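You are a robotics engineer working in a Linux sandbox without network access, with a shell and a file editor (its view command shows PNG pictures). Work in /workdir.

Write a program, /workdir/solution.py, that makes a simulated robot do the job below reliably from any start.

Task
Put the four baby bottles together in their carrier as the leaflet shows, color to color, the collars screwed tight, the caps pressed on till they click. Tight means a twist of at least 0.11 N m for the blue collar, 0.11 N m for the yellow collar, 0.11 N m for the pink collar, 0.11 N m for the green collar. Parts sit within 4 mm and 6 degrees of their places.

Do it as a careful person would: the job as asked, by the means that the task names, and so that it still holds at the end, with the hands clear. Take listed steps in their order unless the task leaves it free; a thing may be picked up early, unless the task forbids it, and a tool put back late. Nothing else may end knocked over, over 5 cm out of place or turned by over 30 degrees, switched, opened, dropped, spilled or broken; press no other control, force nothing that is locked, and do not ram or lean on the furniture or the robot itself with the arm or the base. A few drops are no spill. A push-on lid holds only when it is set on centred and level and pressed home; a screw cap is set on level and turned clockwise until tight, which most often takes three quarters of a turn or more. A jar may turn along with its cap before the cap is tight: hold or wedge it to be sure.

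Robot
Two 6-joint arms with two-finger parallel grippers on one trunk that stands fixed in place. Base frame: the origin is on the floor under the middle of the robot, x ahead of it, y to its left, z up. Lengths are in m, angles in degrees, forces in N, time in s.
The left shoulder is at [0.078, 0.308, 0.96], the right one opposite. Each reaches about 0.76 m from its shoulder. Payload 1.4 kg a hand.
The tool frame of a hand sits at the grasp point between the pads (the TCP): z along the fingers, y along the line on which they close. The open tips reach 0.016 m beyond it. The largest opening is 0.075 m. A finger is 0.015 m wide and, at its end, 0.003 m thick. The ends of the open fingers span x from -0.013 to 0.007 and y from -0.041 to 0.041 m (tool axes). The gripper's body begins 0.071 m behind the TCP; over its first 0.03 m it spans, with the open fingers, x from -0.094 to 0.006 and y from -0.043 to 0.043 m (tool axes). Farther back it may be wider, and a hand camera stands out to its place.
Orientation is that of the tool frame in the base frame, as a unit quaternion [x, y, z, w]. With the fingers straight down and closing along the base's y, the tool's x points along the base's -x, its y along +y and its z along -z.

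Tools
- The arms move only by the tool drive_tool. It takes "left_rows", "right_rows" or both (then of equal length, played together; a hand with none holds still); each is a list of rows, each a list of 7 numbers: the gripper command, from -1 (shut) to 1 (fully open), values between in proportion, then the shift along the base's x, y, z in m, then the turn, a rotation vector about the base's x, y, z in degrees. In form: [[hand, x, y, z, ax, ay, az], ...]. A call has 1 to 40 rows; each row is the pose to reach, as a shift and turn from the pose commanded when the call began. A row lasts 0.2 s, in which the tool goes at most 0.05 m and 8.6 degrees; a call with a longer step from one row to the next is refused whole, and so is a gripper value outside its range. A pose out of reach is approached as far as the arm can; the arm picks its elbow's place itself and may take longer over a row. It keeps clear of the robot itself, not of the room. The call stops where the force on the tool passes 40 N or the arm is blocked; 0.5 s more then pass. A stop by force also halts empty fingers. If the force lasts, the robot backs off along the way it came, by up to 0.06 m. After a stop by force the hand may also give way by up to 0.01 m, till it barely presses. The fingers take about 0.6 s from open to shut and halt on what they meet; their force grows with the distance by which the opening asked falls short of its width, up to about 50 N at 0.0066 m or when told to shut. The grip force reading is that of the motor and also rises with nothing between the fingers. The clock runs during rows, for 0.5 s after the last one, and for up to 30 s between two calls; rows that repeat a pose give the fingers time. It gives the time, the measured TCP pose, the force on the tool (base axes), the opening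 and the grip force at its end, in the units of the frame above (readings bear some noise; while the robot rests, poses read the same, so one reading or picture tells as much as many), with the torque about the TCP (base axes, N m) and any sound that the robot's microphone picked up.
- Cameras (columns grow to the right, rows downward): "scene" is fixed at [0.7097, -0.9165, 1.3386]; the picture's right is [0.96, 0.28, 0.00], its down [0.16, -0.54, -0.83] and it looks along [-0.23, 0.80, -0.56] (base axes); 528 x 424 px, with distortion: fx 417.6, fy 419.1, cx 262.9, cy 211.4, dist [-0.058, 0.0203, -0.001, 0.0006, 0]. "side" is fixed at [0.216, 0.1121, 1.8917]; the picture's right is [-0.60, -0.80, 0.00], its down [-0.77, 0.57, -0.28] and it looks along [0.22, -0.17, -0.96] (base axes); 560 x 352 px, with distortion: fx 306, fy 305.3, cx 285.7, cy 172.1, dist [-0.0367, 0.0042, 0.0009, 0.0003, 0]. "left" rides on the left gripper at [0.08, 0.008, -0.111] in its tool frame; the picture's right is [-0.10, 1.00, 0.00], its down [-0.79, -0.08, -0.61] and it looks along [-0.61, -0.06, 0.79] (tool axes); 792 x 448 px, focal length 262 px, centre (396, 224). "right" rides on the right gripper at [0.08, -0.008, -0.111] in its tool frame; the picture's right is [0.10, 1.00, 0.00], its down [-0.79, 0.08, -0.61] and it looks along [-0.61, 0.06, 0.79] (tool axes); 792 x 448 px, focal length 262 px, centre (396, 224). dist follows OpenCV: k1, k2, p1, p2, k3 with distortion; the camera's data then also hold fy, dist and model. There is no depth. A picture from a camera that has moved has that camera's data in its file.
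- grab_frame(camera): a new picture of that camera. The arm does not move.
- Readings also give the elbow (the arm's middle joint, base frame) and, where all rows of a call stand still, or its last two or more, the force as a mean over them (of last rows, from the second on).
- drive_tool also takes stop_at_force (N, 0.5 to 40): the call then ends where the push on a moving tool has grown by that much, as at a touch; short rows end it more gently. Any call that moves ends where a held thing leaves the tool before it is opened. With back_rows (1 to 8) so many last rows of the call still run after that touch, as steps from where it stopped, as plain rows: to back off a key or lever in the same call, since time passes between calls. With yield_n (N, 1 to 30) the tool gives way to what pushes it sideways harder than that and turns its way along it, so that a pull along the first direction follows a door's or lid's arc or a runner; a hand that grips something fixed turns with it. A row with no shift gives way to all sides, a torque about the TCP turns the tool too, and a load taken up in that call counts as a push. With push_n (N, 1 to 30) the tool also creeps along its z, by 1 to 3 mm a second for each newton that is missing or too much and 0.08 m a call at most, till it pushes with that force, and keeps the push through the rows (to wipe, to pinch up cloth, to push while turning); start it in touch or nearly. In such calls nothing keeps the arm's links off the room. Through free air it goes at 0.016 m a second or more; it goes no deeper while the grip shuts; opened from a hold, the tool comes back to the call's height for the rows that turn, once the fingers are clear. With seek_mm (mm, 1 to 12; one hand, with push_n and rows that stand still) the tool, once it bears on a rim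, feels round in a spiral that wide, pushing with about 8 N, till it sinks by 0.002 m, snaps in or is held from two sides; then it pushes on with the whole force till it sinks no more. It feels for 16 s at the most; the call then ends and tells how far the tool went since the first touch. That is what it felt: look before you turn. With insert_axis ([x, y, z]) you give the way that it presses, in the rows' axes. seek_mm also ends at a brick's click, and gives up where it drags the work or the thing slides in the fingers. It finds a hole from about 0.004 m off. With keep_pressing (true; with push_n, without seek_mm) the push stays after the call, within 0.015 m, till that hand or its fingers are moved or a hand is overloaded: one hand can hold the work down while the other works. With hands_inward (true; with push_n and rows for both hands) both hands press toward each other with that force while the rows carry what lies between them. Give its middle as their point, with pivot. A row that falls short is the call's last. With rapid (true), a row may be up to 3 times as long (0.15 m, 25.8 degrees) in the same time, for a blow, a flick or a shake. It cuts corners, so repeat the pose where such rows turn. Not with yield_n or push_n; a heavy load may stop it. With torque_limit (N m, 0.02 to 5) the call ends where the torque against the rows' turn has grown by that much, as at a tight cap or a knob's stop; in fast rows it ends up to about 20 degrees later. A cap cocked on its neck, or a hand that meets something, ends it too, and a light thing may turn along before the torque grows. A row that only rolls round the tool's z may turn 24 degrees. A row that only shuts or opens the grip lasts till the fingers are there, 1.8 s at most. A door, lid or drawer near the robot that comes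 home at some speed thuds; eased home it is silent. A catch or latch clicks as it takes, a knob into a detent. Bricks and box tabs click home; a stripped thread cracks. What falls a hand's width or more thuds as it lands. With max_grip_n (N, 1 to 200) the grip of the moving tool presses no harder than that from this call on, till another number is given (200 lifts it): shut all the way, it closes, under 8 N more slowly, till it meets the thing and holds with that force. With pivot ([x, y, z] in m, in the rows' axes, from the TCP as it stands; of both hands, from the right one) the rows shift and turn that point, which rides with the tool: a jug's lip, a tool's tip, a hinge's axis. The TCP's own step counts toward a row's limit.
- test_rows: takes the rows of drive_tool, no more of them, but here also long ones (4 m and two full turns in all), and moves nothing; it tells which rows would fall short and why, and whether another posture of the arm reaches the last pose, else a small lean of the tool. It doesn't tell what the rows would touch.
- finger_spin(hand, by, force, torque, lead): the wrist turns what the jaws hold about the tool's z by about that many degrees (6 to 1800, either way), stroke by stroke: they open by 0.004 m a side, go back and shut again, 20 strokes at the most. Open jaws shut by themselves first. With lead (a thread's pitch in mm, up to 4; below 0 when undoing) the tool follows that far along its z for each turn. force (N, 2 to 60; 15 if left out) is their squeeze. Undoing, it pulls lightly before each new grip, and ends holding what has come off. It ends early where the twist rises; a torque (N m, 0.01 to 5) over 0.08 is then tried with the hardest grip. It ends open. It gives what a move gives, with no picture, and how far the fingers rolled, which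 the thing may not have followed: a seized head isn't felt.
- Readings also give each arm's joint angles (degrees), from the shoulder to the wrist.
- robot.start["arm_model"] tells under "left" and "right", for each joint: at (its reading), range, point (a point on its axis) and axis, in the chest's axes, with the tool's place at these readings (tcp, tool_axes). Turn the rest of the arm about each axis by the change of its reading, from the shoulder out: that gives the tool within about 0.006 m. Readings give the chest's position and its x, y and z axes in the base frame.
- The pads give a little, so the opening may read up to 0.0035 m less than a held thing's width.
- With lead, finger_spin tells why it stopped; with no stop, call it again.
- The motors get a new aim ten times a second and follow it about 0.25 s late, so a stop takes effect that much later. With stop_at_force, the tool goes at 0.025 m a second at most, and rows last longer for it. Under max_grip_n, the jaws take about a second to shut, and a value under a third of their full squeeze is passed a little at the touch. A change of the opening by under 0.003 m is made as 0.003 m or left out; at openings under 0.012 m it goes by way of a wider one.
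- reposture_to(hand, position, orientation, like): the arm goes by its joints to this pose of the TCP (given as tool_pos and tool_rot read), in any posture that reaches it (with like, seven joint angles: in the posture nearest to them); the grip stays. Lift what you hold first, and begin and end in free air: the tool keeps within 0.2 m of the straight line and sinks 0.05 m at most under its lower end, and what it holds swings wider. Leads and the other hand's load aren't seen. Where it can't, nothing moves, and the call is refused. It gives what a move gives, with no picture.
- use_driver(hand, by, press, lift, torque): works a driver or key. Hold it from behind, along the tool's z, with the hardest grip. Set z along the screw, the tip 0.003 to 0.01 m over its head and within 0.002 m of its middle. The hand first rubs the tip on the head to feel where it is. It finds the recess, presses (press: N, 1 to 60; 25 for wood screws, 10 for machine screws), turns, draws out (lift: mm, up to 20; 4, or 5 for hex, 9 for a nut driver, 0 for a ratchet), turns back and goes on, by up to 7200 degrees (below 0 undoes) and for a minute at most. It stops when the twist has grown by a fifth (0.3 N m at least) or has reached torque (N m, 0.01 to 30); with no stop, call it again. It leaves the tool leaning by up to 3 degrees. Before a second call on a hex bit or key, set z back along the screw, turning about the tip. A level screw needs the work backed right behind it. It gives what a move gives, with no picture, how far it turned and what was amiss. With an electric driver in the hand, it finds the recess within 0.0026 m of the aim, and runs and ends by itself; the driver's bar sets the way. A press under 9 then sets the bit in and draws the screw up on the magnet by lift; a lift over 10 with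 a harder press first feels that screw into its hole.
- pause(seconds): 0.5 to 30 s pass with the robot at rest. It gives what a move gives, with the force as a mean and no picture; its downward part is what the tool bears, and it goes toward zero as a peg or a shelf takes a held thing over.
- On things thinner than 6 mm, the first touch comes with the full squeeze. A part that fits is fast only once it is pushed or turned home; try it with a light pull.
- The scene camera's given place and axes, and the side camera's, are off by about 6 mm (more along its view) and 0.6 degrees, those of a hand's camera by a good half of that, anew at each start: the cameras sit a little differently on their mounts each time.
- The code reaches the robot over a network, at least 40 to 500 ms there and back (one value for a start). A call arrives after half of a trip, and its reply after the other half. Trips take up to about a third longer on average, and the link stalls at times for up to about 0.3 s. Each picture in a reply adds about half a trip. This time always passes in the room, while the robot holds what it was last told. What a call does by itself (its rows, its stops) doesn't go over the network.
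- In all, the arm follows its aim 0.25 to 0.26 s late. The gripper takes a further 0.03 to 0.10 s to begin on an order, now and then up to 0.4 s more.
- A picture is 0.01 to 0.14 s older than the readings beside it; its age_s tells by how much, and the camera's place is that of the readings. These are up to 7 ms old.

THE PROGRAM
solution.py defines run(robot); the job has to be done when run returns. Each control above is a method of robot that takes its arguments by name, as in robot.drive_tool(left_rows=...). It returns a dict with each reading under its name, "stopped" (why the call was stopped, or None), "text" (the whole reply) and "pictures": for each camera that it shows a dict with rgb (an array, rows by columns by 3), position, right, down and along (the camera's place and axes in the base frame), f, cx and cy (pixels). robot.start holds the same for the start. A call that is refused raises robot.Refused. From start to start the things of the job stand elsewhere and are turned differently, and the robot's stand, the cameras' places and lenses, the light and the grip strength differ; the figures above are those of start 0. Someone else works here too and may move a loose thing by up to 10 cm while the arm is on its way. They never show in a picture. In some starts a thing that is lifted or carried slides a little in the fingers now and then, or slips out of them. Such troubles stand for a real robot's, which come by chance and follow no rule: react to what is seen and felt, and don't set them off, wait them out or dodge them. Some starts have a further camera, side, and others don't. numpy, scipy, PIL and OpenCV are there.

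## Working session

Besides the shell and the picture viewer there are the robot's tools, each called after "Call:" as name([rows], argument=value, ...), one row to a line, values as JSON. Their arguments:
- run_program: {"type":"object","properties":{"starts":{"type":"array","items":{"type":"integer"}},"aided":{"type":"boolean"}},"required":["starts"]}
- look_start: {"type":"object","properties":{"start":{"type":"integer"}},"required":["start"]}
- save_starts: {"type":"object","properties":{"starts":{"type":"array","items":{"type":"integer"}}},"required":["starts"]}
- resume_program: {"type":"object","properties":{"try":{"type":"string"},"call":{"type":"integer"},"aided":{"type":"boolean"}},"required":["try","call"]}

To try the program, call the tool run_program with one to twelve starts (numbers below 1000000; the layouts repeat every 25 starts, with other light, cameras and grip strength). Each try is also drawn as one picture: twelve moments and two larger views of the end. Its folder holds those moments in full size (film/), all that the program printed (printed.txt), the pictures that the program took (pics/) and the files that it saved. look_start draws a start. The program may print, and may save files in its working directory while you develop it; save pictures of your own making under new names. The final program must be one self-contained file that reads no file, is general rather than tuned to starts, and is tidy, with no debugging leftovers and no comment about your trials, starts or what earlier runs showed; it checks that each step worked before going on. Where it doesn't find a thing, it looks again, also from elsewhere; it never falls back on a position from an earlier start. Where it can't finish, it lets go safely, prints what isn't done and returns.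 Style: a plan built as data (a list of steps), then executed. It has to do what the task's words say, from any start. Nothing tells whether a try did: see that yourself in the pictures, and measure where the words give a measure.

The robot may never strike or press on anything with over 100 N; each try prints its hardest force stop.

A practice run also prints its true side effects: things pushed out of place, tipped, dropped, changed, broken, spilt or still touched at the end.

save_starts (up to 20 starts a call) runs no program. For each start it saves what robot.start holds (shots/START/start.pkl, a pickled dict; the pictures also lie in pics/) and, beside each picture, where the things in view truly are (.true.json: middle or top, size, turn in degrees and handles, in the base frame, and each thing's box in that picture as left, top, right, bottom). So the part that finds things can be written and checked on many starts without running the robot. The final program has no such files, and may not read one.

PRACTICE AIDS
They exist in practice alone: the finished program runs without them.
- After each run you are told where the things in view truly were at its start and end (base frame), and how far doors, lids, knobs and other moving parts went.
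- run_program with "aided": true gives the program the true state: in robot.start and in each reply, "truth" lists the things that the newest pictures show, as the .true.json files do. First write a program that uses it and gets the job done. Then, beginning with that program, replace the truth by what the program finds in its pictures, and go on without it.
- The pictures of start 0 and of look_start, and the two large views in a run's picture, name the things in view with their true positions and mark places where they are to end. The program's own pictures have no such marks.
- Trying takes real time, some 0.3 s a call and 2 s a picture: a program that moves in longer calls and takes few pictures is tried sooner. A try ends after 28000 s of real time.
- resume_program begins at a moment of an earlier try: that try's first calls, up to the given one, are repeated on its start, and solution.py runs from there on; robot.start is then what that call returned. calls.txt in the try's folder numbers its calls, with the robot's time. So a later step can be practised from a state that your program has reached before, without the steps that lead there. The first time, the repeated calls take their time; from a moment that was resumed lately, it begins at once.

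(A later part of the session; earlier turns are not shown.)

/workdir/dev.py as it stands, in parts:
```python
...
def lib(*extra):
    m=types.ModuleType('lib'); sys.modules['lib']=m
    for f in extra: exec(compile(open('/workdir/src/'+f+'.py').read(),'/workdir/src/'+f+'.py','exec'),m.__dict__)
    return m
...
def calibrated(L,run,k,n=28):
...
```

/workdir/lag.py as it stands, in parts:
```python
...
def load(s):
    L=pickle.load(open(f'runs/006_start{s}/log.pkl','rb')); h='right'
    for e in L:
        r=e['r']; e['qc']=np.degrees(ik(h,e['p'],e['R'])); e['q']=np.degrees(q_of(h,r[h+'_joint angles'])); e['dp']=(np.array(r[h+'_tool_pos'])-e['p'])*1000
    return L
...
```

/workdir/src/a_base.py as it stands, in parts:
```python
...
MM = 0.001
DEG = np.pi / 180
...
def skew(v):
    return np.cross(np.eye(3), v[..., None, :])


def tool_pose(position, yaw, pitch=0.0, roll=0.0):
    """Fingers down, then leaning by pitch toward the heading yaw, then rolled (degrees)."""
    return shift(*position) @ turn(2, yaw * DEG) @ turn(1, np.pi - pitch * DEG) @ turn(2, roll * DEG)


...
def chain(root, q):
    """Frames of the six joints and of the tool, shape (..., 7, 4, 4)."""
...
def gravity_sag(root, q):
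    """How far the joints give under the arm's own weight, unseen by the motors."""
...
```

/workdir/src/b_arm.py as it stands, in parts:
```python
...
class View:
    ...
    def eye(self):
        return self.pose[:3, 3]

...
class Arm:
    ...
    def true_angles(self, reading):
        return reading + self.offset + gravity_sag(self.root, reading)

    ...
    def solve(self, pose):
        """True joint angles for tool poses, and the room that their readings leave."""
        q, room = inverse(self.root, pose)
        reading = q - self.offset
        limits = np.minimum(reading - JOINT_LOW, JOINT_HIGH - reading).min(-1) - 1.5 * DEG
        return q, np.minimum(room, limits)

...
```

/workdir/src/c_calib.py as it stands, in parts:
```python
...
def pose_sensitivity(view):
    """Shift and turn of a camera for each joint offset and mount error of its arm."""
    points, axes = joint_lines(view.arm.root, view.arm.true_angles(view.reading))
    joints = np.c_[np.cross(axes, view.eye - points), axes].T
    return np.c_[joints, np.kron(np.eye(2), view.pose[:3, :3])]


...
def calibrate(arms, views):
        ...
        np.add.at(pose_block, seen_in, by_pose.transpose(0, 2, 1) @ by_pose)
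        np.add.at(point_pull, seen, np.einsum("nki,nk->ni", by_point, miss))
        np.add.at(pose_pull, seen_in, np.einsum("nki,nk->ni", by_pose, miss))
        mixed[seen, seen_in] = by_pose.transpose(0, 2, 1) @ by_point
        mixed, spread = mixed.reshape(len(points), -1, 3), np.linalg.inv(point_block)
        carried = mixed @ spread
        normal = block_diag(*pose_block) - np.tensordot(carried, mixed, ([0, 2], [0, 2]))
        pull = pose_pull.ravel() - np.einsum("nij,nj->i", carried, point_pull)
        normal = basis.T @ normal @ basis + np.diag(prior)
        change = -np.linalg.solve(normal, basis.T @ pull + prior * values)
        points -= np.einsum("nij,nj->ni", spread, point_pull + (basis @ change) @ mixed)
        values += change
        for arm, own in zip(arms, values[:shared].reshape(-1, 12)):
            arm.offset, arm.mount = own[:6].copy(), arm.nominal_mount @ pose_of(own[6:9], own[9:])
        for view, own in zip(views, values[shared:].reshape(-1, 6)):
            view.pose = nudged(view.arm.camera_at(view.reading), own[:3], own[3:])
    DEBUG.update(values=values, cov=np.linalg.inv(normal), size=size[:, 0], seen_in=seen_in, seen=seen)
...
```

Call:
run_program(starts=[100,101,102,103,104,105,106,107,108,109,110,111], aided=true)

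```text
start 100: the program ran to its end; ended at 87 s after 60 calls; force stops 0; side effects: none; picture: runs/012_start100/film.png
truly, at the start (base frame, m): bottle carrier middle [0.528, 0.027, 0.758], turned 11.0 degrees; blue baby bottle middle [0.401, 0.335, 0.808], turned -90.0 degrees; vent tube middle [0.465, 0.266, 0.761], turned 4.0 degrees; bottle nipple middle [0.377, -0.288, 0.77], turned 158.0 degrees; yellow baby bottle middle [0.758, 0.158, 0.767], turned 90.0 degrees; vent tube middle [0.582, 0.162, 0.757], turned 162.0 degrees; bottle nipple middle [0.452, -0.312, 0.77], turned -179.0 degrees; pink baby bottle middle [0.52, 0.466, 0.767], turned 179.0 degrees; vent tube middle [0.424, 0.177, 0.759], turned -161.0 degrees; bottle nipple middle [0.53, -0.257, 0.77], turned 77.0 degrees; green baby bottle middle [0.537, 0.277, 0.808], turned -91.0 degrees; vent tube middle [0.357, 0.256, 0.756], turned -156.0 degrees; bottle nipple middle [0.644, -0.176, 0.761], turned 90.0 degrees; blue collar middle [0.557, -0.343, 0.758], turned -174.0 degrees; blue bottle cap middle [0.479, -0.451, 0.774], turned 92.0 degrees; yellow collar middle [0.396, -0.372, 0.758], turned 92.0 degrees
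truly, at the end (base frame, m): bottle carrier middle [0.528, 0.027, 0.758], turned 11.0 degrees; blue baby bottle middle [0.401, 0.335, 0.808], turned -90.0 degrees; vent tube middle [0.465, 0.266, 0.761], turned 4.0 degrees; bottle nipple middle [0.377, -0.288, 0.77], turned 158.0 degrees; yellow baby bottle middle [0.758, 0.158, 0.767], turned 90.0 degrees; vent tube middle [0.582, 0.162, 0.757], turned 162.0 degrees; bottle nipple middle [0.452, -0.312, 0.77], turned -179.0 degrees; pink baby bottle middle [0.52, 0.466, 0.767], turned 179.0 degrees; vent tube middle [0.424, 0.177, 0.759], turned -161.0 degrees; bottle nipple middle [0.53, -0.257, 0.77], turned 77.0 degrees; green baby bottle middle [0.537, 0.277, 0.808], turned -91.0 degrees; vent tube middle [0.357, 0.256, 0.756], turned -156.0 degrees; bottle nipple middle [0.644, -0.176, 0.761], turned 90.0 degrees; blue collar middle [0.557, -0.343, 0.758], turned -174.0 degrees; blue bottle cap middle [0.479, -0.451, 0.774], turned 92.0 degrees; yellow collar middle [0.396, -0.372, 0.758], turned 92.0 degrees

start 101: the program ran to its end; ended at 93 s after 60 calls; force stops 0; side effects: none; picture: runs/012_start101/film.png
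truly, at the start (base frame, m): bottle carrier middle [0.425, -0.024, 0.758], turned 171.0 degrees; blue baby bottle middle [0.284, 0.306, 0.808], turned 179.0 degrees; vent tube middle [0.216, 0.175, 0.752], turned 173.0 degrees; bottle nipple middle [0.245, -0.257, 0.766], turned -176.0 degrees; yellow baby bottle middle [0.661, 0.253, 0.767], turned -89.0 degrees; vent tube middle [0.419, 0.163, 0.756], turned 7.0 degrees; bottle nipple middle [0.361, -0.257, 0.77], turned -63.0 degrees; pink baby bottle middle [0.486, 0.478, 0.767], turned 176.0 degrees; vent tube middle [0.387, 0.388, 0.757], turned 15.0 degrees; bottle nipple middle [0.305, -0.275, 0.77], turned -175.0 degrees; green baby bottle middle [0.375, 0.265, 0.808], turned -65.0 degrees; vent tube middle [0.504, 0.207, 0.761], turned 9.0 degrees; bottle nipple middle [0.591, -0.267, 0.767], turned 116.0 degrees; blue collar middle [0.467, -0.276, 0.758], turned -102.0 degrees; blue bottle cap middle [0.339, -0.511, 0.765], turned 89.0 degrees; yellow collar middle [0.269, -0.399, 0.758], turned -97.0 degrees
truly, at the end (base frame, m): bottle carrier middle [0.425, -0.024, 0.758], turned 171.0 degrees; blue baby bottle middle [0.284, 0.306, 0.808], turned 179.0 degrees; vent tube middle [0.216, 0.175, 0.752], turned 173.0 degrees; bottle nipple middle [0.245, -0.257, 0.766], turned -176.0 degrees; yellow baby bottle middle [0.661, 0.253, 0.767], turned -89.0 degrees; vent tube middle [0.419, 0.163, 0.756], turned 7.0 degrees; bottle nipple middle [0.361, -0.257, 0.77], turned -63.0 degrees; pink baby bottle middle [0.486, 0.478, 0.767], turned 176.0 degrees; vent tube middle [0.387, 0.388, 0.757], turned 15.0 degrees; bottle nipple middle [0.305, -0.275, 0.77], turned -175.0 degrees; green baby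 bottle middle [0.375, 0.265, 0.808], turned -65.0 degrees; vent tube middle [0.504, 0.207, 0.761], turned 9.0 degrees; bottle nipple middle [0.591, -0.267, 0.767], turned 116.0 degrees; blue collar middle [0.467, -0.276, 0.758], turned -102.0 degrees; blue bottle cap middle [0.339, -0.511, 0.765], turned 89.0 degrees; yellow collar middle [0.269, -0.399, 0.758], turned -97.0 degrees

start 102: the program ran to its end; ended at 103 s after 60 calls; force stops 0; side effects: none; picture: runs/012_start102/film.png
truly, at the start (base frame, m): bottle carrier middle [0.342, 0.053, 0.758], turned -157.0 degrees; blue baby bottle middle [0.255, 0.452, 0.808], turned -113.0 degrees; vent tube middle [0.232, 0.297, 0.806], turned 93.0 degrees; bottle nipple middle [0.245, -0.183, 0.77], turned 90.0 degrees; yellow baby bottle middle [0.319, 0.257, 0.808], turned 36.0 degrees; vent tube middle [0.222, 0.376, 0.761], turned -18.0 degrees; bottle nipple middle [0.318, -0.167, 0.77], turned 144.0 degrees; pink baby bottle middle [0.4, 0.444, 0.808], turned -83.0 degrees; vent tube middle [0.331, 0.506, 0.757], turned -16.0 degrees; bottle nipple middle [0.405, -0.183, 0.77], turned 90.0 degrees; green baby bottle middle [0.297, 0.369, 0.808], turned -168.0 degrees; vent tube middle [0.419, 0.315, 0.761], turned 16.0 degrees; bottle nipple middle [0.491, -0.2, 0.77], turned -162.0 degrees; blue collar middle [0.421, -0.249, 0.758], turned 87.0 degrees; blue bottle cap middle [0.317, -0.401, 0.77], turned 0.0 degrees; yellow collar middle [0.245, -0.265, 0.758], turned 90.0 degrees
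truly, at the end (base frame, m): bottle carrier middle [0.342, 0.053, 0.758], turned -157.0 degrees; blue baby bottle middle [0.255, 0.452, 0.808], turned -113.0 degrees; vent tube middle [0.232, 0.297, 0.806], turned 93.0 degrees; bottle nipple middle [0.245, -0.183, 0.77], turned 90.0 degrees; yellow baby bottle middle [0.319, 0.257, 0.808], turned 36.0 degrees; vent tube middle [0.222, 0.376, 0.761], turned -18.0 degrees; bottle nipple middle [0.318, -0.167, 0.77], turned 144.0 degrees; pink baby bottle middle [0.4, 0.444, 0.808], turned -83.0 degrees; vent tube middle [0.331, 0.506, 0.757], turned -16.0 degrees; bottle nipple middle [0.405, -0.183, 0.77], turned 90.0 degrees; green baby bottle middle [0.297, 0.369, 0.808], turned -168.0 degrees; vent tube middle [0.419, 0.315, 0.761], turned 16.0 degrees; bottle nipple middle [0.491, -0.2, 0.77], turned -162.0 degrees; blue collar middle [0.421, -0.249, 0.758], turned 87.0 degrees; blue bottle cap middle [0.317, -0.401, 0.77], turned 0.0 degrees; yellow collar middle [0.245, -0.265, 0.758], turned 90.0 degrees

start 103: the program ran to its end; ended at 90 s after 60 calls; force stops 0; side effects: none; picture: runs/012_start103/film.png
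truly, at the start (base frame, m): bottle carrier middle [0.489, 0.083, 0.758], turned -25.0 degrees; blue baby bottle middle [0.428, 0.567, 0.766], turned -179.0 degrees; vent tube middle [0.335, 0.245, 0.752], turned 72.0 degrees; bottle nipple middle [0.435, -0.175, 0.77], turned -125.0 degrees; yellow baby bottle middle [0.735, 0.362, 0.766], turned 112.0 degrees; vent tube middle [0.368, 0.359, 0.756], turned 101.0 degrees; bottle nipple middle [0.504, -0.159, 0.77], turned -6.0 degrees; pink baby bottle middle [0.511, 0.43, 0.808], turned 176.0 degrees; vent tube middle [0.619, 0.222, 0.756], turned 133.0 degrees; bottle nipple middle [0.555, -0.183, 0.77], turned 90.0 degrees; green baby bottle middle [0.47, 0.331, 0.808], turned -129.0 degrees; vent tube middle [0.426, 0.23, 0.756], turned -127.0 degrees; bottle nipple middle [0.663, -0.155, 0.77], turned 18.0 degrees; blue collar middle [0.555, -0.265, 0.758], turned 90.0 degrees; blue bottle cap middle [0.467, -0.38, 0.774], turned -78.0 degrees; yellow collar middle [0.358, -0.263, 0.758], turned -51.0 degrees
truly, at the end (base frame, m): bottle carrier middle [0.489, 0.083, 0.758], turned -25.0 degrees; blue baby bottle middle [0.428, 0.567, 0.766], turned -179.0 degrees; vent tube middle [0.335, 0.245, 0.752], turned 72.0 degrees; bottle nipple middle [0.435, -0.175, 0.77], turned -125.0 degrees; yellow baby bottle middle [0.735, 0.362, 0.766], turned 112.0 degrees; vent tube middle [0.368, 0.359, 0.756], turned 101.0 degrees; bottle nipple middle [0.504, -0.159, 0.77], turned -6.0 degrees; pink baby bottle middle [0.511, 0.43, 0.808], turned 176.0 degrees; vent tube middle [0.619, 0.222, 0.756], turned 133.0 degrees; bottle nipple middle [0.555, -0.183, 0.77], turned 90.0 degrees; green baby bottle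 middle [0.47, 0.331, 0.808], turned -129.0 degrees; vent tube middle [0.426, 0.23, 0.756], turned -127.0 degrees; bottle nipple middle [0.663, -0.155, 0.77], turned 18.0 degrees; blue collar middle [0.555, -0.265, 0.758], turned 90.0 degrees; blue bottle cap middle [0.467, -0.38, 0.774], turned -78.0 degrees; yellow collar middle [0.358, -0.263, 0.758], turned -51.0 degrees

start 104: the program ran to its end; ended at 90 s after 60 calls; force stops 0; side effects: none; picture: runs/012_start104/film.png
truly, at the start (base frame, m): bottle carrier middle [0.413, -0.048, 0.758], turned 20.0 degrees; blue baby bottle middle [0.39, 0.486, 0.767], turned -4.0 degrees; vent tube middle [0.276, 0.281, 0.756], turned -82.0 degrees; bottle nipple middle [0.285, -0.255, 0.77], turned -169.0 degrees; yellow baby bottle middle [0.52, 0.265, 0.808], turned -95.0 degrees; vent tube middle [0.337, 0.153, 0.756], turned -156.0 degrees; bottle nipple middle [0.464, -0.514, 0.761], turned 104.0 degrees; pink baby bottle middle [0.446, 0.473, 0.766], turned 176.0 degrees; vent tube middle [0.459, 0.166, 0.759], turned 129.0 degrees; bottle nipple middle [0.455, -0.283, 0.77], turned 90.0 degrees; green baby bottle middle [0.359, 0.265, 0.808], turned 82.0 degrees; vent tube middle [0.548, 0.182, 0.759], turned -60.0 degrees; bottle nipple middle [0.539, -0.2, 0.761], turned 67.0 degrees; blue collar middle [0.454, -0.352, 0.758], turned 25.0 degrees; blue bottle cap middle [0.375, -0.447, 0.774], turned 90.0 degrees; yellow collar middle [0.275, -0.321, 0.758], turned -55.0 degrees
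truly, at the end (base frame, m): bottle carrier middle [0.413, -0.048, 0.758], turned 20.0 degrees; blue baby bottle middle [0.39, 0.486, 0.767], turned -4.0 degrees; vent tube middle [0.276, 0.281, 0.756], turned -82.0 degrees; bottle nipple middle [0.285, -0.255, 0.77], turned -169.0 degrees; yellow baby bottle middle [0.52, 0.265, 0.808], turned -95.0 degrees; vent tube middle [0.337, 0.153, 0.756], turned -156.0 degrees; bottle nipple middle [0.464, -0.514, 0.761], turned 104.0 degrees; pink baby bottle middle [0.446, 0.473, 0.766], turned 176.0 degrees; vent tube middle [0.459, 0.166, 0.759], turned 129.0 degrees; bottle nipple middle [0.455, -0.283, 0.77], turned 90.0 degrees; green baby bottle middle [0.359, 0.265, 0.808], turned 82.0 degrees; vent tube middle [0.548, 0.182, 0.759], turned -60.0 degrees; bottle nipple middle [0.539, -0.2, 0.761], turned 67.0 degrees; blue collar middle [0.454, -0.352, 0.758], turned 25.0 degrees; blue bottle cap middle [0.375, -0.447, 0.774], turned 90.0 degrees; yellow collar middle [0.275, -0.321, 0.758], turned -55.0 degrees

start 105: the program ran to its end; ended at 82 s after 60 calls; force stops 0; side effects: none; picture: runs/012_start105/film.png
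truly, at the start (base frame, m): bottle carrier middle [0.365, 0.158, 0.758], turned -21.0 degrees; blue baby bottle middle [0.281, 0.562, 0.808], turned 175.0 degrees; vent tube middle [0.27, 0.41, 0.761], turned -98.0 degrees; bottle nipple middle [0.236, -0.082, 0.77], turned 40.0 degrees; yellow baby bottle middle [0.467, 0.459, 0.808], turned -92.0 degrees; vent tube middle [0.372, 0.388, 0.761], turned -159.0 degrees; bottle nipple middle [0.32, -0.086, 0.77], turned -28.0 degrees; pink baby bottle middle [0.37, 0.67, 0.766], turned 5.0 degrees; vent tube middle [0.221, 0.473, 0.756], turned -82.0 degrees; bottle nipple middle [0.395, -0.112, 0.77], turned 8.0 degrees; green baby bottle middle [0.393, 0.481, 0.808], turned -164.0 degrees; vent tube middle [0.321, 0.489, 0.761], turned -34.0 degrees; bottle nipple middle [0.522, -0.076, 0.77], turned 144.0 degrees; blue collar middle [0.494, -0.244, 0.758], turned -74.0 degrees; blue bottle cap middle [0.309, -0.286, 0.774], turned 179.0 degrees; yellow collar middle [0.233, -0.195, 0.758], turned 104.0 degrees
truly, at the end (base frame, m): bottle carrier middle [0.365, 0.158, 0.758], turned -21.0 degrees; blue baby bottle middle [0.281, 0.562, 0.808], turned 175.0 degrees; vent tube middle [0.27, 0.41, 0.761], turned -98.0 degrees; bottle nipple middle [0.236, -0.082, 0.77], turned 40.0 degrees; yellow baby bottle middle [0.467, 0.459, 0.808], turned -92.0 degrees; vent tube middle [0.372, 0.388, 0.761], turned -159.0 degrees; bottle nipple middle [0.32, -0.086, 0.77], turned -28.0 degrees; pink baby bottle middle [0.37, 0.67, 0.766], turned 5.0 degrees; vent tube middle [0.221, 0.473, 0.756], turned -82.0 degrees; bottle nipple middle [0.395, -0.112, 0.77], turned 8.0 degrees; green baby bottle middle [0.393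, 0.481, 0.808], turned -164.0 degrees; vent tube middle [0.321, 0.489, 0.761], turned -34.0 degrees; bottle nipple middle [0.522, -0.076, 0.77], turned 144.0 degrees; blue collar middle [0.494, -0.244, 0.758], turned -74.0 degrees; blue bottle cap middle [0.309, -0.286, 0.774], turned 179.0 degrees; yellow collar middle [0.233, -0.195, 0.758], turned 104.0 degrees

start 106: the program ran to its end; ended at 82 s after 60 calls; force stops 0; side effects: none; picture: runs/012_start106/film.png
truly, at the start (base frame, m): bottle carrier middle [0.508, -0.037, 0.758], turned -152.0 degrees; blue baby bottle middle [0.366, 0.464, 0.767], turned -1.0 degrees; vent tube middle [0.329, 0.236, 0.753], turned 98.0 degrees; bottle nipple middle [0.622, -0.503, 0.765], turned 165.0 degrees; yellow baby bottle middle [0.634, 0.23, 0.808], turned 97.0 degrees; vent tube middle [0.475, 0.141, 0.756], turned 142.0 degrees; bottle nipple middle [0.344, -0.25, 0.766], turned -167.0 degrees; pink baby bottle middle [0.487, 0.366, 0.808], turned 148.0 degrees; vent tube middle [0.553, 0.178, 0.759], turned 153.0 degrees; bottle nipple middle [0.539, -0.306, 0.77], turned 64.0 degrees; green baby bottle middle [0.505, 0.266, 0.808], turned 99.0 degrees; vent tube middle [0.45, 0.253, 0.761], turned -161.0 degrees; bottle nipple middle [0.68, -0.246, 0.766], turned 70.0 degrees; blue collar middle [0.555, -0.365, 0.758], turned 90.0 degrees; blue bottle cap middle [0.465, -0.481, 0.774], turned -5.0 degrees; yellow collar middle [0.37, -0.353, 0.758], turned -153.0 degrees
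truly, at the end (base frame, m): bottle carrier middle [0.508, -0.037, 0.758], turned -152.0 degrees; blue baby bottle middle [0.366, 0.464, 0.767], turned -1.0 degrees; vent tube middle [0.329, 0.236, 0.753], turned 98.0 degrees; bottle nipple middle [0.622, -0.503, 0.765], turned 165.0 degrees; yellow baby bottle middle [0.634, 0.23, 0.808], turned 97.0 degrees; vent tube middle [0.475, 0.141, 0.756], turned 142.0 degrees; bottle nipple middle [0.344, -0.25, 0.766], turned -167.0 degrees; pink baby bottle middle [0.487, 0.366, 0.808], turned 148.0 degrees; vent tube middle [0.553, 0.178, 0.759], turned 153.0 degrees; bottle nipple middle [0.539, -0.306, 0.77], turned 64.0 degrees; green baby bottle middle [0.505, 0.266, 0.808], turned 99.0 degrees; vent tube middle [0.45, 0.253, 0.761], turned -161.0 degrees; bottle nipple middle [0.68, -0.246, 0.766], turned 70.0 degrees; blue collar middle [0.555, -0.365, 0.758], turned 90.0 degrees; blue bottle cap middle [0.465, -0.481, 0.774], turned -5.0 degrees; yellow collar middle [0.37, -0.353, 0.758], turned -153.0 degrees

start 107: the program ran to its end; ended at 93 s after 60 calls; force stops 0; side effects: none; picture: runs/012_start107/film.png
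truly, at the start (base frame, m): bottle carrier middle [0.398, -0.096, 0.758], turned -78.0 degrees; blue baby bottle middle [0.284, 0.314, 0.808], turned 67.0 degrees; vent tube middle [0.262, 0.185, 0.757], turned 101.0 degrees; bottle nipple middle [0.314, -0.374, 0.77], turned -174.0 degrees; yellow baby bottle middle [0.491, 0.21, 0.808], turned -171.0 degrees; vent tube middle [0.448, 0.114, 0.759], turned -123.0 degrees; bottle nipple middle [0.38, -0.302, 0.77], turned 96.0 degrees; pink baby bottle middle [0.391, 0.43, 0.766], turned 4.0 degrees; vent tube middle [0.582, 0.085, 0.752], turned -63.0 degrees; bottle nipple middle [0.364, -0.493, 0.77], turned 147.0 degrees; green baby bottle middle [0.409, 0.256, 0.808], turned 69.0 degrees; vent tube middle [0.335, 0.246, 0.761], turned 31.0 degrees; bottle nipple middle [0.581, -0.299, 0.766], turned 20.0 degrees; blue collar middle [0.462, -0.351, 0.758], turned -46.0 degrees; blue bottle cap middle [0.382, -0.56, 0.765], turned -19.0 degrees; yellow collar middle [0.247, -0.39, 0.756], turned -94.0 degrees
truly, at the end (base frame, m): bottle carrier middle [0.398, -0.096, 0.758], turned -78.0 degrees; blue baby bottle middle [0.284, 0.314, 0.808], turned 67.0 degrees; vent tube middle [0.262, 0.185, 0.757], turned 101.0 degrees; bottle nipple middle [0.314, -0.374, 0.77], turned -174.0 degrees; yellow baby bottle middle [0.491, 0.21, 0.808], turned -171.0 degrees; vent tube middle [0.448, 0.114, 0.759], turned -123.0 degrees; bottle nipple middle [0.38, -0.302, 0.77], turned 96.0 degrees; pink baby bottle middle [0.391, 0.43, 0.766], turned 4.0 degrees; vent tube middle [0.582, 0.085, 0.752], turned -63.0 degrees; bottle nipple middle [0.364, -0.493, 0.77], turned 147.0 degrees; green baby bottle middle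 [0.409, 0.256, 0.808], turned 69.0 degrees; vent tube middle [0.335, 0.246, 0.761], turned 31.0 degrees; bottle nipple middle [0.581, -0.299, 0.766], turned 20.0 degrees; blue collar middle [0.462, -0.351, 0.758], turned -46.0 degrees; blue bottle cap middle [0.382, -0.56, 0.765], turned -19.0 degrees; yellow collar middle [0.247, -0.39, 0.756], turned -94.0 degrees

start 108: the program ran to its end; ended at 102 s after 60 calls; force stops 0; side effects: none; picture: runs/012_start108/film.png
truly, at the start (base frame, m): bottle carrier middle [0.393, 0.118, 0.758], turned 45.0 degrees; blue baby bottle middle [0.256, 0.449, 0.808], turned -161.0 degrees; vent tube middle [0.25, 0.296, 0.752], turned -128.0 degrees; bottle nipple middle [0.281, -0.104, 0.77], turned -108.0 degrees; yellow baby bottle middle [0.556, 0.345, 0.808], turned -29.0 degrees; vent tube middle [0.32, 0.554, 0.756], turned -164.0 degrees; bottle nipple middle [0.375, -0.133, 0.77], turned 90.0 degrees; pink baby bottle middle [0.413, 0.545, 0.808], turned 73.0 degrees; vent tube middle [0.434, 0.345, 0.761], turned 102.0 degrees; bottle nipple middle [0.534, -0.325, 0.77], turned 176.0 degrees; green baby bottle middle [0.37, 0.459, 0.808], turned -103.0 degrees; vent tube middle [0.443, 0.426, 0.761], turned -144.0 degrees; bottle nipple middle [0.489, -0.131, 0.77], turned 89.0 degrees; blue collar middle [0.493, -0.249, 0.758], turned 144.0 degrees; blue bottle cap middle [0.373, -0.28, 0.774], turned -173.0 degrees; yellow collar middle [0.295, -0.215, 0.758], turned 90.0 degrees
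truly, at the end (base frame, m): bottle carrier middle [0.393, 0.118, 0.758], turned 45.0 degrees; blue baby bottle middle [0.256, 0.449, 0.808], turned -161.0 degrees; vent tube middle [0.25, 0.296, 0.752], turned -128.0 degrees; bottle nipple middle [0.281, -0.104, 0.77], turned -108.0 degrees; yellow baby bottle middle [0.556, 0.345, 0.808], turned -29.0 degrees; vent tube middle [0.32, 0.554, 0.756], turned -164.0 degrees; bottle nipple middle [0.375, -0.133, 0.77], turned 90.0 degrees; pink baby bottle middle [0.413, 0.545, 0.808], turned 73.0 degrees; vent tube middle [0.434, 0.345, 0.761], turned 102.0 degrees; bottle nipple middle [0.534, -0.325, 0.77], turned 176.0 degrees; green baby bottle middle [0.37, 0.459, 0.808], turned -103.0 degrees; vent tube middle [0.443, 0.426, 0.761], turned -144.0 degrees; bottle nipple middle [0.489, -0.131, 0.77], turned 89.0 degrees; blue collar middle [0.493, -0.249, 0.758], turned 144.0 degrees; blue bottle cap middle [0.373, -0.28, 0.774], turned -173.0 degrees; yellow collar middle [0.295, -0.215, 0.758], turned 90.0 degrees

start 109: the program ran to its end; ended at 104 s after 60 calls; force stops 0; side effects: none; picture: runs/012_start109/film.png
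truly, at the start (base frame, m): bottle carrier middle [0.413, 0.109, 0.758], turned -164.0 degrees; blue baby bottle middle [0.274, 0.479, 0.808], turned -158.0 degrees; vent tube middle [0.464, 0.391, 0.761], turned -88.0 degrees; bottle nipple middle [0.295, -0.133, 0.77], turned 90.0 degrees; yellow baby bottle middle [0.555, 0.41, 0.808], turned -25.0 degrees; vent tube middle [0.376, 0.347, 0.806], turned 90.0 degrees; bottle nipple middle [0.401, -0.143, 0.77], turned 154.0 degrees; pink baby bottle middle [0.423, 0.622, 0.766], turned 3.0 degrees; vent tube middle [0.294, 0.403, 0.759], turned -100.0 degrees; bottle nipple middle [0.455, -0.133, 0.77], turned 90.0 degrees; green baby bottle middle [0.397, 0.459, 0.808], turned 2.0 degrees; vent tube middle [0.603, 0.304, 0.752], turned -36.0 degrees; bottle nipple middle [0.551, -0.111, 0.77], turned 134.0 degrees; blue collar middle [0.27, -0.284, 0.758], turned 85.0 degrees; blue bottle cap middle [0.382, -0.356, 0.77], turned -8.0 degrees; yellow collar middle [0.295, -0.215, 0.758], turned 90.0 degrees
truly, at the end (base frame, m): bottle carrier middle [0.413, 0.109, 0.758], turned -164.0 degrees; blue baby bottle middle [0.274, 0.479, 0.808], turned -158.0 degrees; vent tube middle [0.464, 0.391, 0.761], turned -88.0 degrees; bottle nipple middle [0.295, -0.133, 0.77], turned 90.0 degrees; yellow baby bottle middle [0.555, 0.41, 0.808], turned -25.0 degrees; vent tube middle [0.376, 0.347, 0.806], turned 90.0 degrees; bottle nipple middle [0.401, -0.143, 0.77], turned 154.0 degrees; pink baby bottle middle [0.423, 0.622, 0.766], turned 3.0 degrees; vent tube middle [0.294, 0.403, 0.759], turned -100.0 degrees; bottle nipple middle [0.455, -0.133, 0.77], turned 90.0 degrees; green baby bottle middle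 [0.397, 0.459, 0.808], turned 2.0 degrees; vent tube middle [0.603, 0.304, 0.752], turned -36.0 degrees; bottle nipple middle [0.551, -0.111, 0.77], turned 134.0 degrees; blue collar middle [0.27, -0.284, 0.758], turned 85.0 degrees; blue bottle cap middle [0.382, -0.356, 0.77], turned -8.0 degrees; yellow collar middle [0.295, -0.215, 0.758], turned 90.0 degrees

start 110: the program ran to its end; ended at 90 s after 60 calls; force stops 0; side effects: none; picture: runs/012_start110/film.png
truly, at the start (base frame, m): bottle carrier middle [0.484, 0.157, 0.758], turned -179.0 degrees; blue baby bottle middle [0.324, 0.493, 0.808], turned 61.0 degrees; vent tube middle [0.514, 0.399, 0.761], turned -141.0 degrees; bottle nipple middle [0.308, -0.155, 0.77], turned 64.0 degrees; yellow baby bottle middle [0.702, 0.408, 0.767], turned -86.0 degrees; vent tube middle [0.323, 0.306, 0.756], turned -112.0 degrees; bottle nipple middle [0.49, -0.367, 0.761], turned -73.0 degrees; pink baby bottle middle [0.476, 0.495, 0.808], turned 13.0 degrees; vent tube middle [0.386, 0.3, 0.757], turned 164.0 degrees; bottle nipple middle [0.391, -0.114, 0.77], turned 112.0 degrees; green baby bottle middle [0.426, 0.408, 0.808], turned -66.0 degrees; vent tube middle [0.606, 0.235, 0.752], turned 48.0 degrees; bottle nipple middle [0.676, -0.172, 0.761], turned 126.0 degrees; blue collar middle [0.505, -0.215, 0.758], turned 90.0 degrees; blue bottle cap middle [0.429, -0.274, 0.774], turned 145.0 degrees; yellow collar middle [0.345, -0.215, 0.758], turned 90.0 degrees
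truly, at the end (base frame, m): bottle carrier middle [0.484, 0.157, 0.758], turned -179.0 degrees; blue baby bottle middle [0.324, 0.493, 0.808], turned 61.0 degrees; vent tube middle [0.514, 0.399, 0.761], turned -141.0 degrees; bottle nipple middle [0.308, -0.155, 0.77], turned 64.0 degrees; yellow baby bottle middle [0.702, 0.408, 0.767], turned -86.0 degrees; vent tube middle [0.323, 0.306, 0.756], turned -112.0 degrees; bottle nipple middle [0.49, -0.367, 0.761], turned -73.0 degrees; pink baby bottle middle [0.476, 0.495, 0.808], turned 13.0 degrees; vent tube middle [0.386, 0.3, 0.757], turned 164.0 degrees; bottle nipple middle [0.391, -0.114, 0.77], turned 112.0 degrees; green baby bottle middle [0.426, 0.408, 0.808], turned -66.0 degrees; vent tube middle [0.606, 0.235, 0.752], turned 48.0 degrees; bottle nipple middle [0.676, -0.172, 0.761], turned 126.0 degrees; blue collar middle [0.505, -0.215, 0.758], turned 90.0 degrees; blue bottle cap middle [0.429, -0.274, 0.774], turned 145.0 degrees; yellow collar middle [0.345, -0.215, 0.758], turned 90.0 degrees

start 111: the program ran to its end; ended at 96 s after 60 calls; force stops 0; side effects: none; picture: runs/012_start111/film.png
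truly, at the start (base frame, m): bottle carrier middle [0.486, -0.023, 0.758], turned 0.0 degrees; blue baby bottle middle [0.354, 0.284, 0.808], turned 31.0 degrees; vent tube middle [0.385, 0.093, 0.756], turned -130.0 degrees; bottle nipple middle [0.31, -0.321, 0.77], turned -2.0 degrees; yellow baby bottle middle [0.609, 0.206, 0.808], turned 81.0 degrees; vent tube middle [0.519, 0.095, 0.757], turned 120.0 degrees; bottle nipple middle [0.435, -0.341, 0.77], turned 167.0 degrees; pink baby bottle middle [0.477, 0.303, 0.808], turned -9.0 degrees; vent tube middle [0.524, 0.21, 0.761], turned 63.0 degrees; bottle nipple middle [0.503, -0.33, 0.77], turned 91.0 degrees; green baby bottle middle [0.38, 0.187, 0.808], turned -39.0 degrees; vent tube middle [0.615, 0.111, 0.758], turned 161.0 degrees; bottle nipple middle [0.602, -0.203, 0.761], turned 87.0 degrees; blue collar middle [0.505, -0.412, 0.758], turned 91.0 degrees; blue bottle cap middle [0.426, -0.495, 0.774], turned 91.0 degrees; yellow collar middle [0.345, -0.415, 0.758], turned 91.0 degrees
truly, at the end (base frame, m): bottle carrier middle [0.486, -0.023, 0.758], turned 0.0 degrees; blue baby bottle middle [0.354, 0.284, 0.808], turned 31.0 degrees; vent tube middle [0.385, 0.093, 0.756], turned -130.0 degrees; bottle nipple middle [0.31, -0.321, 0.77], turned -2.0 degrees; yellow baby bottle middle [0.609, 0.206, 0.808], turned 81.0 degrees; vent tube middle [0.519, 0.095, 0.757], turned 120.0 degrees; bottle nipple middle [0.435, -0.341, 0.77], turned 167.0 degrees; pink baby bottle middle [0.477, 0.303, 0.808], turned -9.0 degrees; vent tube middle [0.524, 0.21, 0.761], turned 63.0 degrees; bottle nipple middle [0.503, -0.33, 0.77], turned 91.0 degrees; green baby bottle middle [0.38, 0.187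, 0.808], turned -39.0 degrees; vent tube middle [0.615, 0.111, 0.758], turned 161.0 degrees; bottle nipple middle [0.602, -0.203, 0.761], turned 87.0 degrees; blue collar middle [0.505, -0.412, 0.758], turned 91.0 degrees; blue bottle cap middle [0.426, -0.495, 0.774], turned 91.0 degrees; yellow collar middle [0.345, -0.415, 0.758], turned 91.0 degrees
```

```bash
cd /workdir
sed -i 's/^        normal = basis.T @ normal @ basis + np.diag(prior)/        DEBUG.update(S=normal, g=pull, B=basis, v0=values.copy())\n&/' src/c_calib.py && rm -f runs/011*/cal.pkl && cat > t4.py <<'EOF'
from dev import *
L=lib('a_base','b_arm','tmp_mask','c_calib')
for p in sys.argv[1:]:
    k=int(p.split('start')[1]); A,V,X=calibrated(L,p,k); D=L.DEBUG
    sc=np.r_[[1/L.DEG]*6,[1e3]*3,[1/L.DEG]*3]
    print(p,len(X),np.median(D['size']).round(2),np.sort(np.bincount(D['seen_in'][D['size']<1.5]))[:5],'rms',np.sqrt((D['values'][24:].reshape(-1,6)**2).mean(0))*sc[6:])
EOF
export OMP_NUM_THREADS=1; python t4.py 011_start16 012_start10{0,1,2,3,4,5} & python t4.py 011_start21 012_start1{06,07,08,09,10,11}; wait
cat > t5.py <<'EOF'
from dev import *
L=lib('a_base','b_arm','tmp_mask','c_calib'); from lib import *
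from scipy.optimize import minimize
RUNS=['011_start16','011_start21']+[f'012_start{k}' for k in range(100,112)]
data=[]
for p in RUNS:
    A,V,X=calibrated(L,p,int(p.split('start')[1])); D=dict(L.DEBUG); V=V[:28]
    S=D['S']/0.35**2*0.25; d=D['B']@D['v0']; Si=np.linalg.inv(S+np.eye(168)*1e1); y=d-Si@D['g']/0.35**2*0.25
    J=np.array([pose_sensitivity(v) for v in V]); q=np.array([v.reading for v in V]); prev=np.roll(q,1,0)
    for i in (0,14): prev[i]=V[i].arm.solve(tool_pose((0.25,0.42*V[i].arm.side,0.98),15*V[i].arm.side))[0]
    L.JOINT_FLEX,keep=np.ones(6),L.JOINT_FLEX; tq=np.array([gravity_sag(v.arm.root,v.reading) for v in V]); L.JOINT_FLEX=keep
    F=np.array([chain(v.arm.root,v.arm.true_angles(v.reading)) for v in V]); eye=np.array([v.eye for v in V])
    data.append(dict(y=y,C=Si,J=J,q=q,sg=np.sign(q-prev),tq=tq,F=F,eye=eye))
pickle.dump(data,open('tmp/kin.pkl','wb'))
EOF
python t5.py
```

```text
011_start21 958 0.34 [ 19  39  53  81 120] rms [0.4  0.38 0.41 0.14 0.15 0.15]
012_start106 635 0.33 [ 0  7 13 66 66] rms [0.33 0.34 0.29 0.08 0.13 0.12]
012_start107 953 0.33 [  0  27  43  96 147] rms [0.32 0.45 0.38 0.08 0.13 0.1 ]
012_start108 1043 0.35 [ 25  87 114 136 147] rms [0.35 0.43 0.36 0.09 0.15 0.12]
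012_start109 909 0.34 [ 26  70  97 100 108] rms [0.29 0.33 0.3  0.09 0.13 0.11]
012_start110 921 0.35 [  8  51  83 107 129] rms [0.23 0.35 0.31 0.1  0.16 0.12]
012_start111 665 0.35 [  0   5  55  91 112] rms [0.35 0.38 0.33 0.11 0.17 0.11]
011_start16 1069 0.33 [ 11  17  32 126 219] rms [0.34 0.38 0.36 0.07 0.13 0.11]
012_start100 780 0.35 [  0  16  57  57 105] rms [0.26 0.34 0.26 0.11 0.13 0.11]
012_start101 1009 0.34 [ 12  23  91 123 129] rms [0.47 0.43 0.3  0.1  0.13 0.14]
012_start102 939 0.34 [ 30  73  75  80 133] rms [0.31 0.49 0.36 0.11 0.15 0.11]
012_start103 676 0.33 [ 4 26 43 65 85] rms [0.3  0.4  0.27 0.12 0.15 0.12]
012_start104 834 0.35 [  0   1  23 100 134] rms [0.38 0.37 0.3  0.08 0.12 0.11]
012_start105 821 0.32 [ 17  79  86 125 125] rms [0.37 0.44 0.39 0.1  0.16 0.12]
```

```bash
cd /workdir && cat > t6.py <<'EOF'
from dev import *
L=lib('a_base'); from lib import *
data=pickle.load(open('tmp/kin.pkl','rb'))
def terms(d):
    J=d['J']; n=28; T={}
    def per_arm(cols): # cols (28,6,k)
        k=cols.shape[2]; B=np.zeros((28,6,2*k)); B[:14,:,:k]=cols[:14]; B[14:,:,k:]=cols[14:]; return B.reshape(168,-1)
    def per_view(cols): return block_diag(*cols)
    T['off']=per_arm(J[:,:,:6])*DEG; T['mt']=per_arm(J[:,:,6:9])*MM; T['mr']=per_arm(J[:,:,9:])*DEG
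    T['vt']=per_view(J[:,:,6:9])*MM; T['vr']=per_view(J[:,:,9:])*DEG
    M={}
    for j in range(6):
        c=J[:,:,j:j+1]*DEG; f=lambda x:c*x[:,None,None]
        T[f'n{j}']=per_view(c)
        T[f'gain{j}']=per_arm(f(d['q'][:,j]))
        T[f'h2_{j}']=per_arm(np.concatenate([f(np.sin(2*d['q'][:,j])),f(np.cos(2*d['q'][:,j]))],2))
        T[f'h1_{j}']=per_arm(np.concatenate([f(np.sin(d['q'][:,j])),f(np.cos(d['q'][:,j]))],2))
        for nm,x in(('sag',d['tq'][:,j]),('bl',d['sg'][:,j]),('blt',np.tanh(d['tq'][:,j]/0.03))):
            if nm!='bl' and j==0: continue
            T[f'{nm}{j}']=per_arm(f(x)); M[f'{nm}{j}']=f(x).reshape(168)
        R=d['F'][:,j,:3,:3]; p=d['F'][:,j,:3,3]
        if j==0: R=np.tile(np.eye(3),(28,1,1))
        T[f'lt{j}']=per_arm(np.concatenate([R,0*R],1))*MM
        T[f'lr{j}']=per_arm(np.concatenate([-skew(d['eye']-p)@R,R],1))*DEG
    return T,M
TM=[terms(d) for d in data]; names=list(TM[0][0]); mn=list(TM[0][1])
s2={k:(0.05)**2 for k in names}; s2.update(off=4,mt=9,mr=.1,vt=.1,vr=.01); mu=np.zeros(len(mn))
for it in range(60):
    num={k:0 for k in names}; den=dict(num); H=np.eye(len(mn))*1.0; g=0; ll=0
    for d,(T,M) in zip(data,TM):
        K=d['C']+sum(s2[k]*T[k]@T[k].T for k in names); Ki=np.linalg.inv(K); X=np.array([M[k] for k in mn]).T
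        r=d['y']-X@mu; a=Ki@r; ll+=-.5*r@a-.5*np.linalg.slogdet(K)[1]; H=H+X.T@Ki@X; g=g+X.T@Ki@d['y']
        for k in names: num[k]+=((T[k].T@a)**2).sum(); den[k]+=(T[k]*(Ki@T[k])).sum()
    mu=np.linalg.solve(H,g)
    for k in names: s2[k]*=(num[k]/den[k])**.8
print(ll); print({k:round(float(v**.5),3) for k,v in s2.items() if v**.5>.008})
print({k:(round(float(m),3),round(float(s),3)) for k,m,s in zip(mn,mu,np.sqrt(np.diag(np.linalg.inv(H))))})
EOF
python t6.py
```

```text
14278.297973163591
{'off': 1.612, 'mt': 3.186, 'mr': 0.23, 'vt': 0.093, 'vr': 0.018, 'n0': 0.023, 'gain0': 0.05, 'h1_0': 0.017, 'lt0': 1.215, 'lr0': 0.175, 'n1': 0.009, 'h2_1': 0.014, 'blt1': 0.06, 'lt1': 0.094, 'lr1': 0.043, 'h2_2': 0.012, 'h1_2': 0.01, 'bl2': 0.017, 'lt2': 0.015, 'n3': 0.02, 'blt3': 0.033, 'lt3': 0.334, 'lr3': 0.029, 'n4': 0.035, 'bl4': 0.009, 'lt4': 0.255, 'n5': 0.009, 'h2_5': 0.019, 'h1_5': 0.064, 'lt5': 0.028, 'lr5': 0.039}
{'bl0': (-0.116, 0.003), 'sag1': (0.023, 0.001), 'bl1': (-0.047, 0.005), 'blt1': (0.195, 0.013), 'sag2': (0.118, 0.016), 'bl2': (-0.066, 0.006), 'blt2': (-0.43, 0.304), 'sag3': (-0.122, 0.022), 'bl3': (-0.056, 0.003), 'blt3': (0.062, 0.009), 'sag4': (-0.219, 0.037), 'bl4': (-0.05, 0.004), 'blt4': (0.025, 0.005), 'sag5': (0.106, 0.175), 'bl5': (-0.03, 0.002), 'blt5': (0.054, 0.012)}
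```

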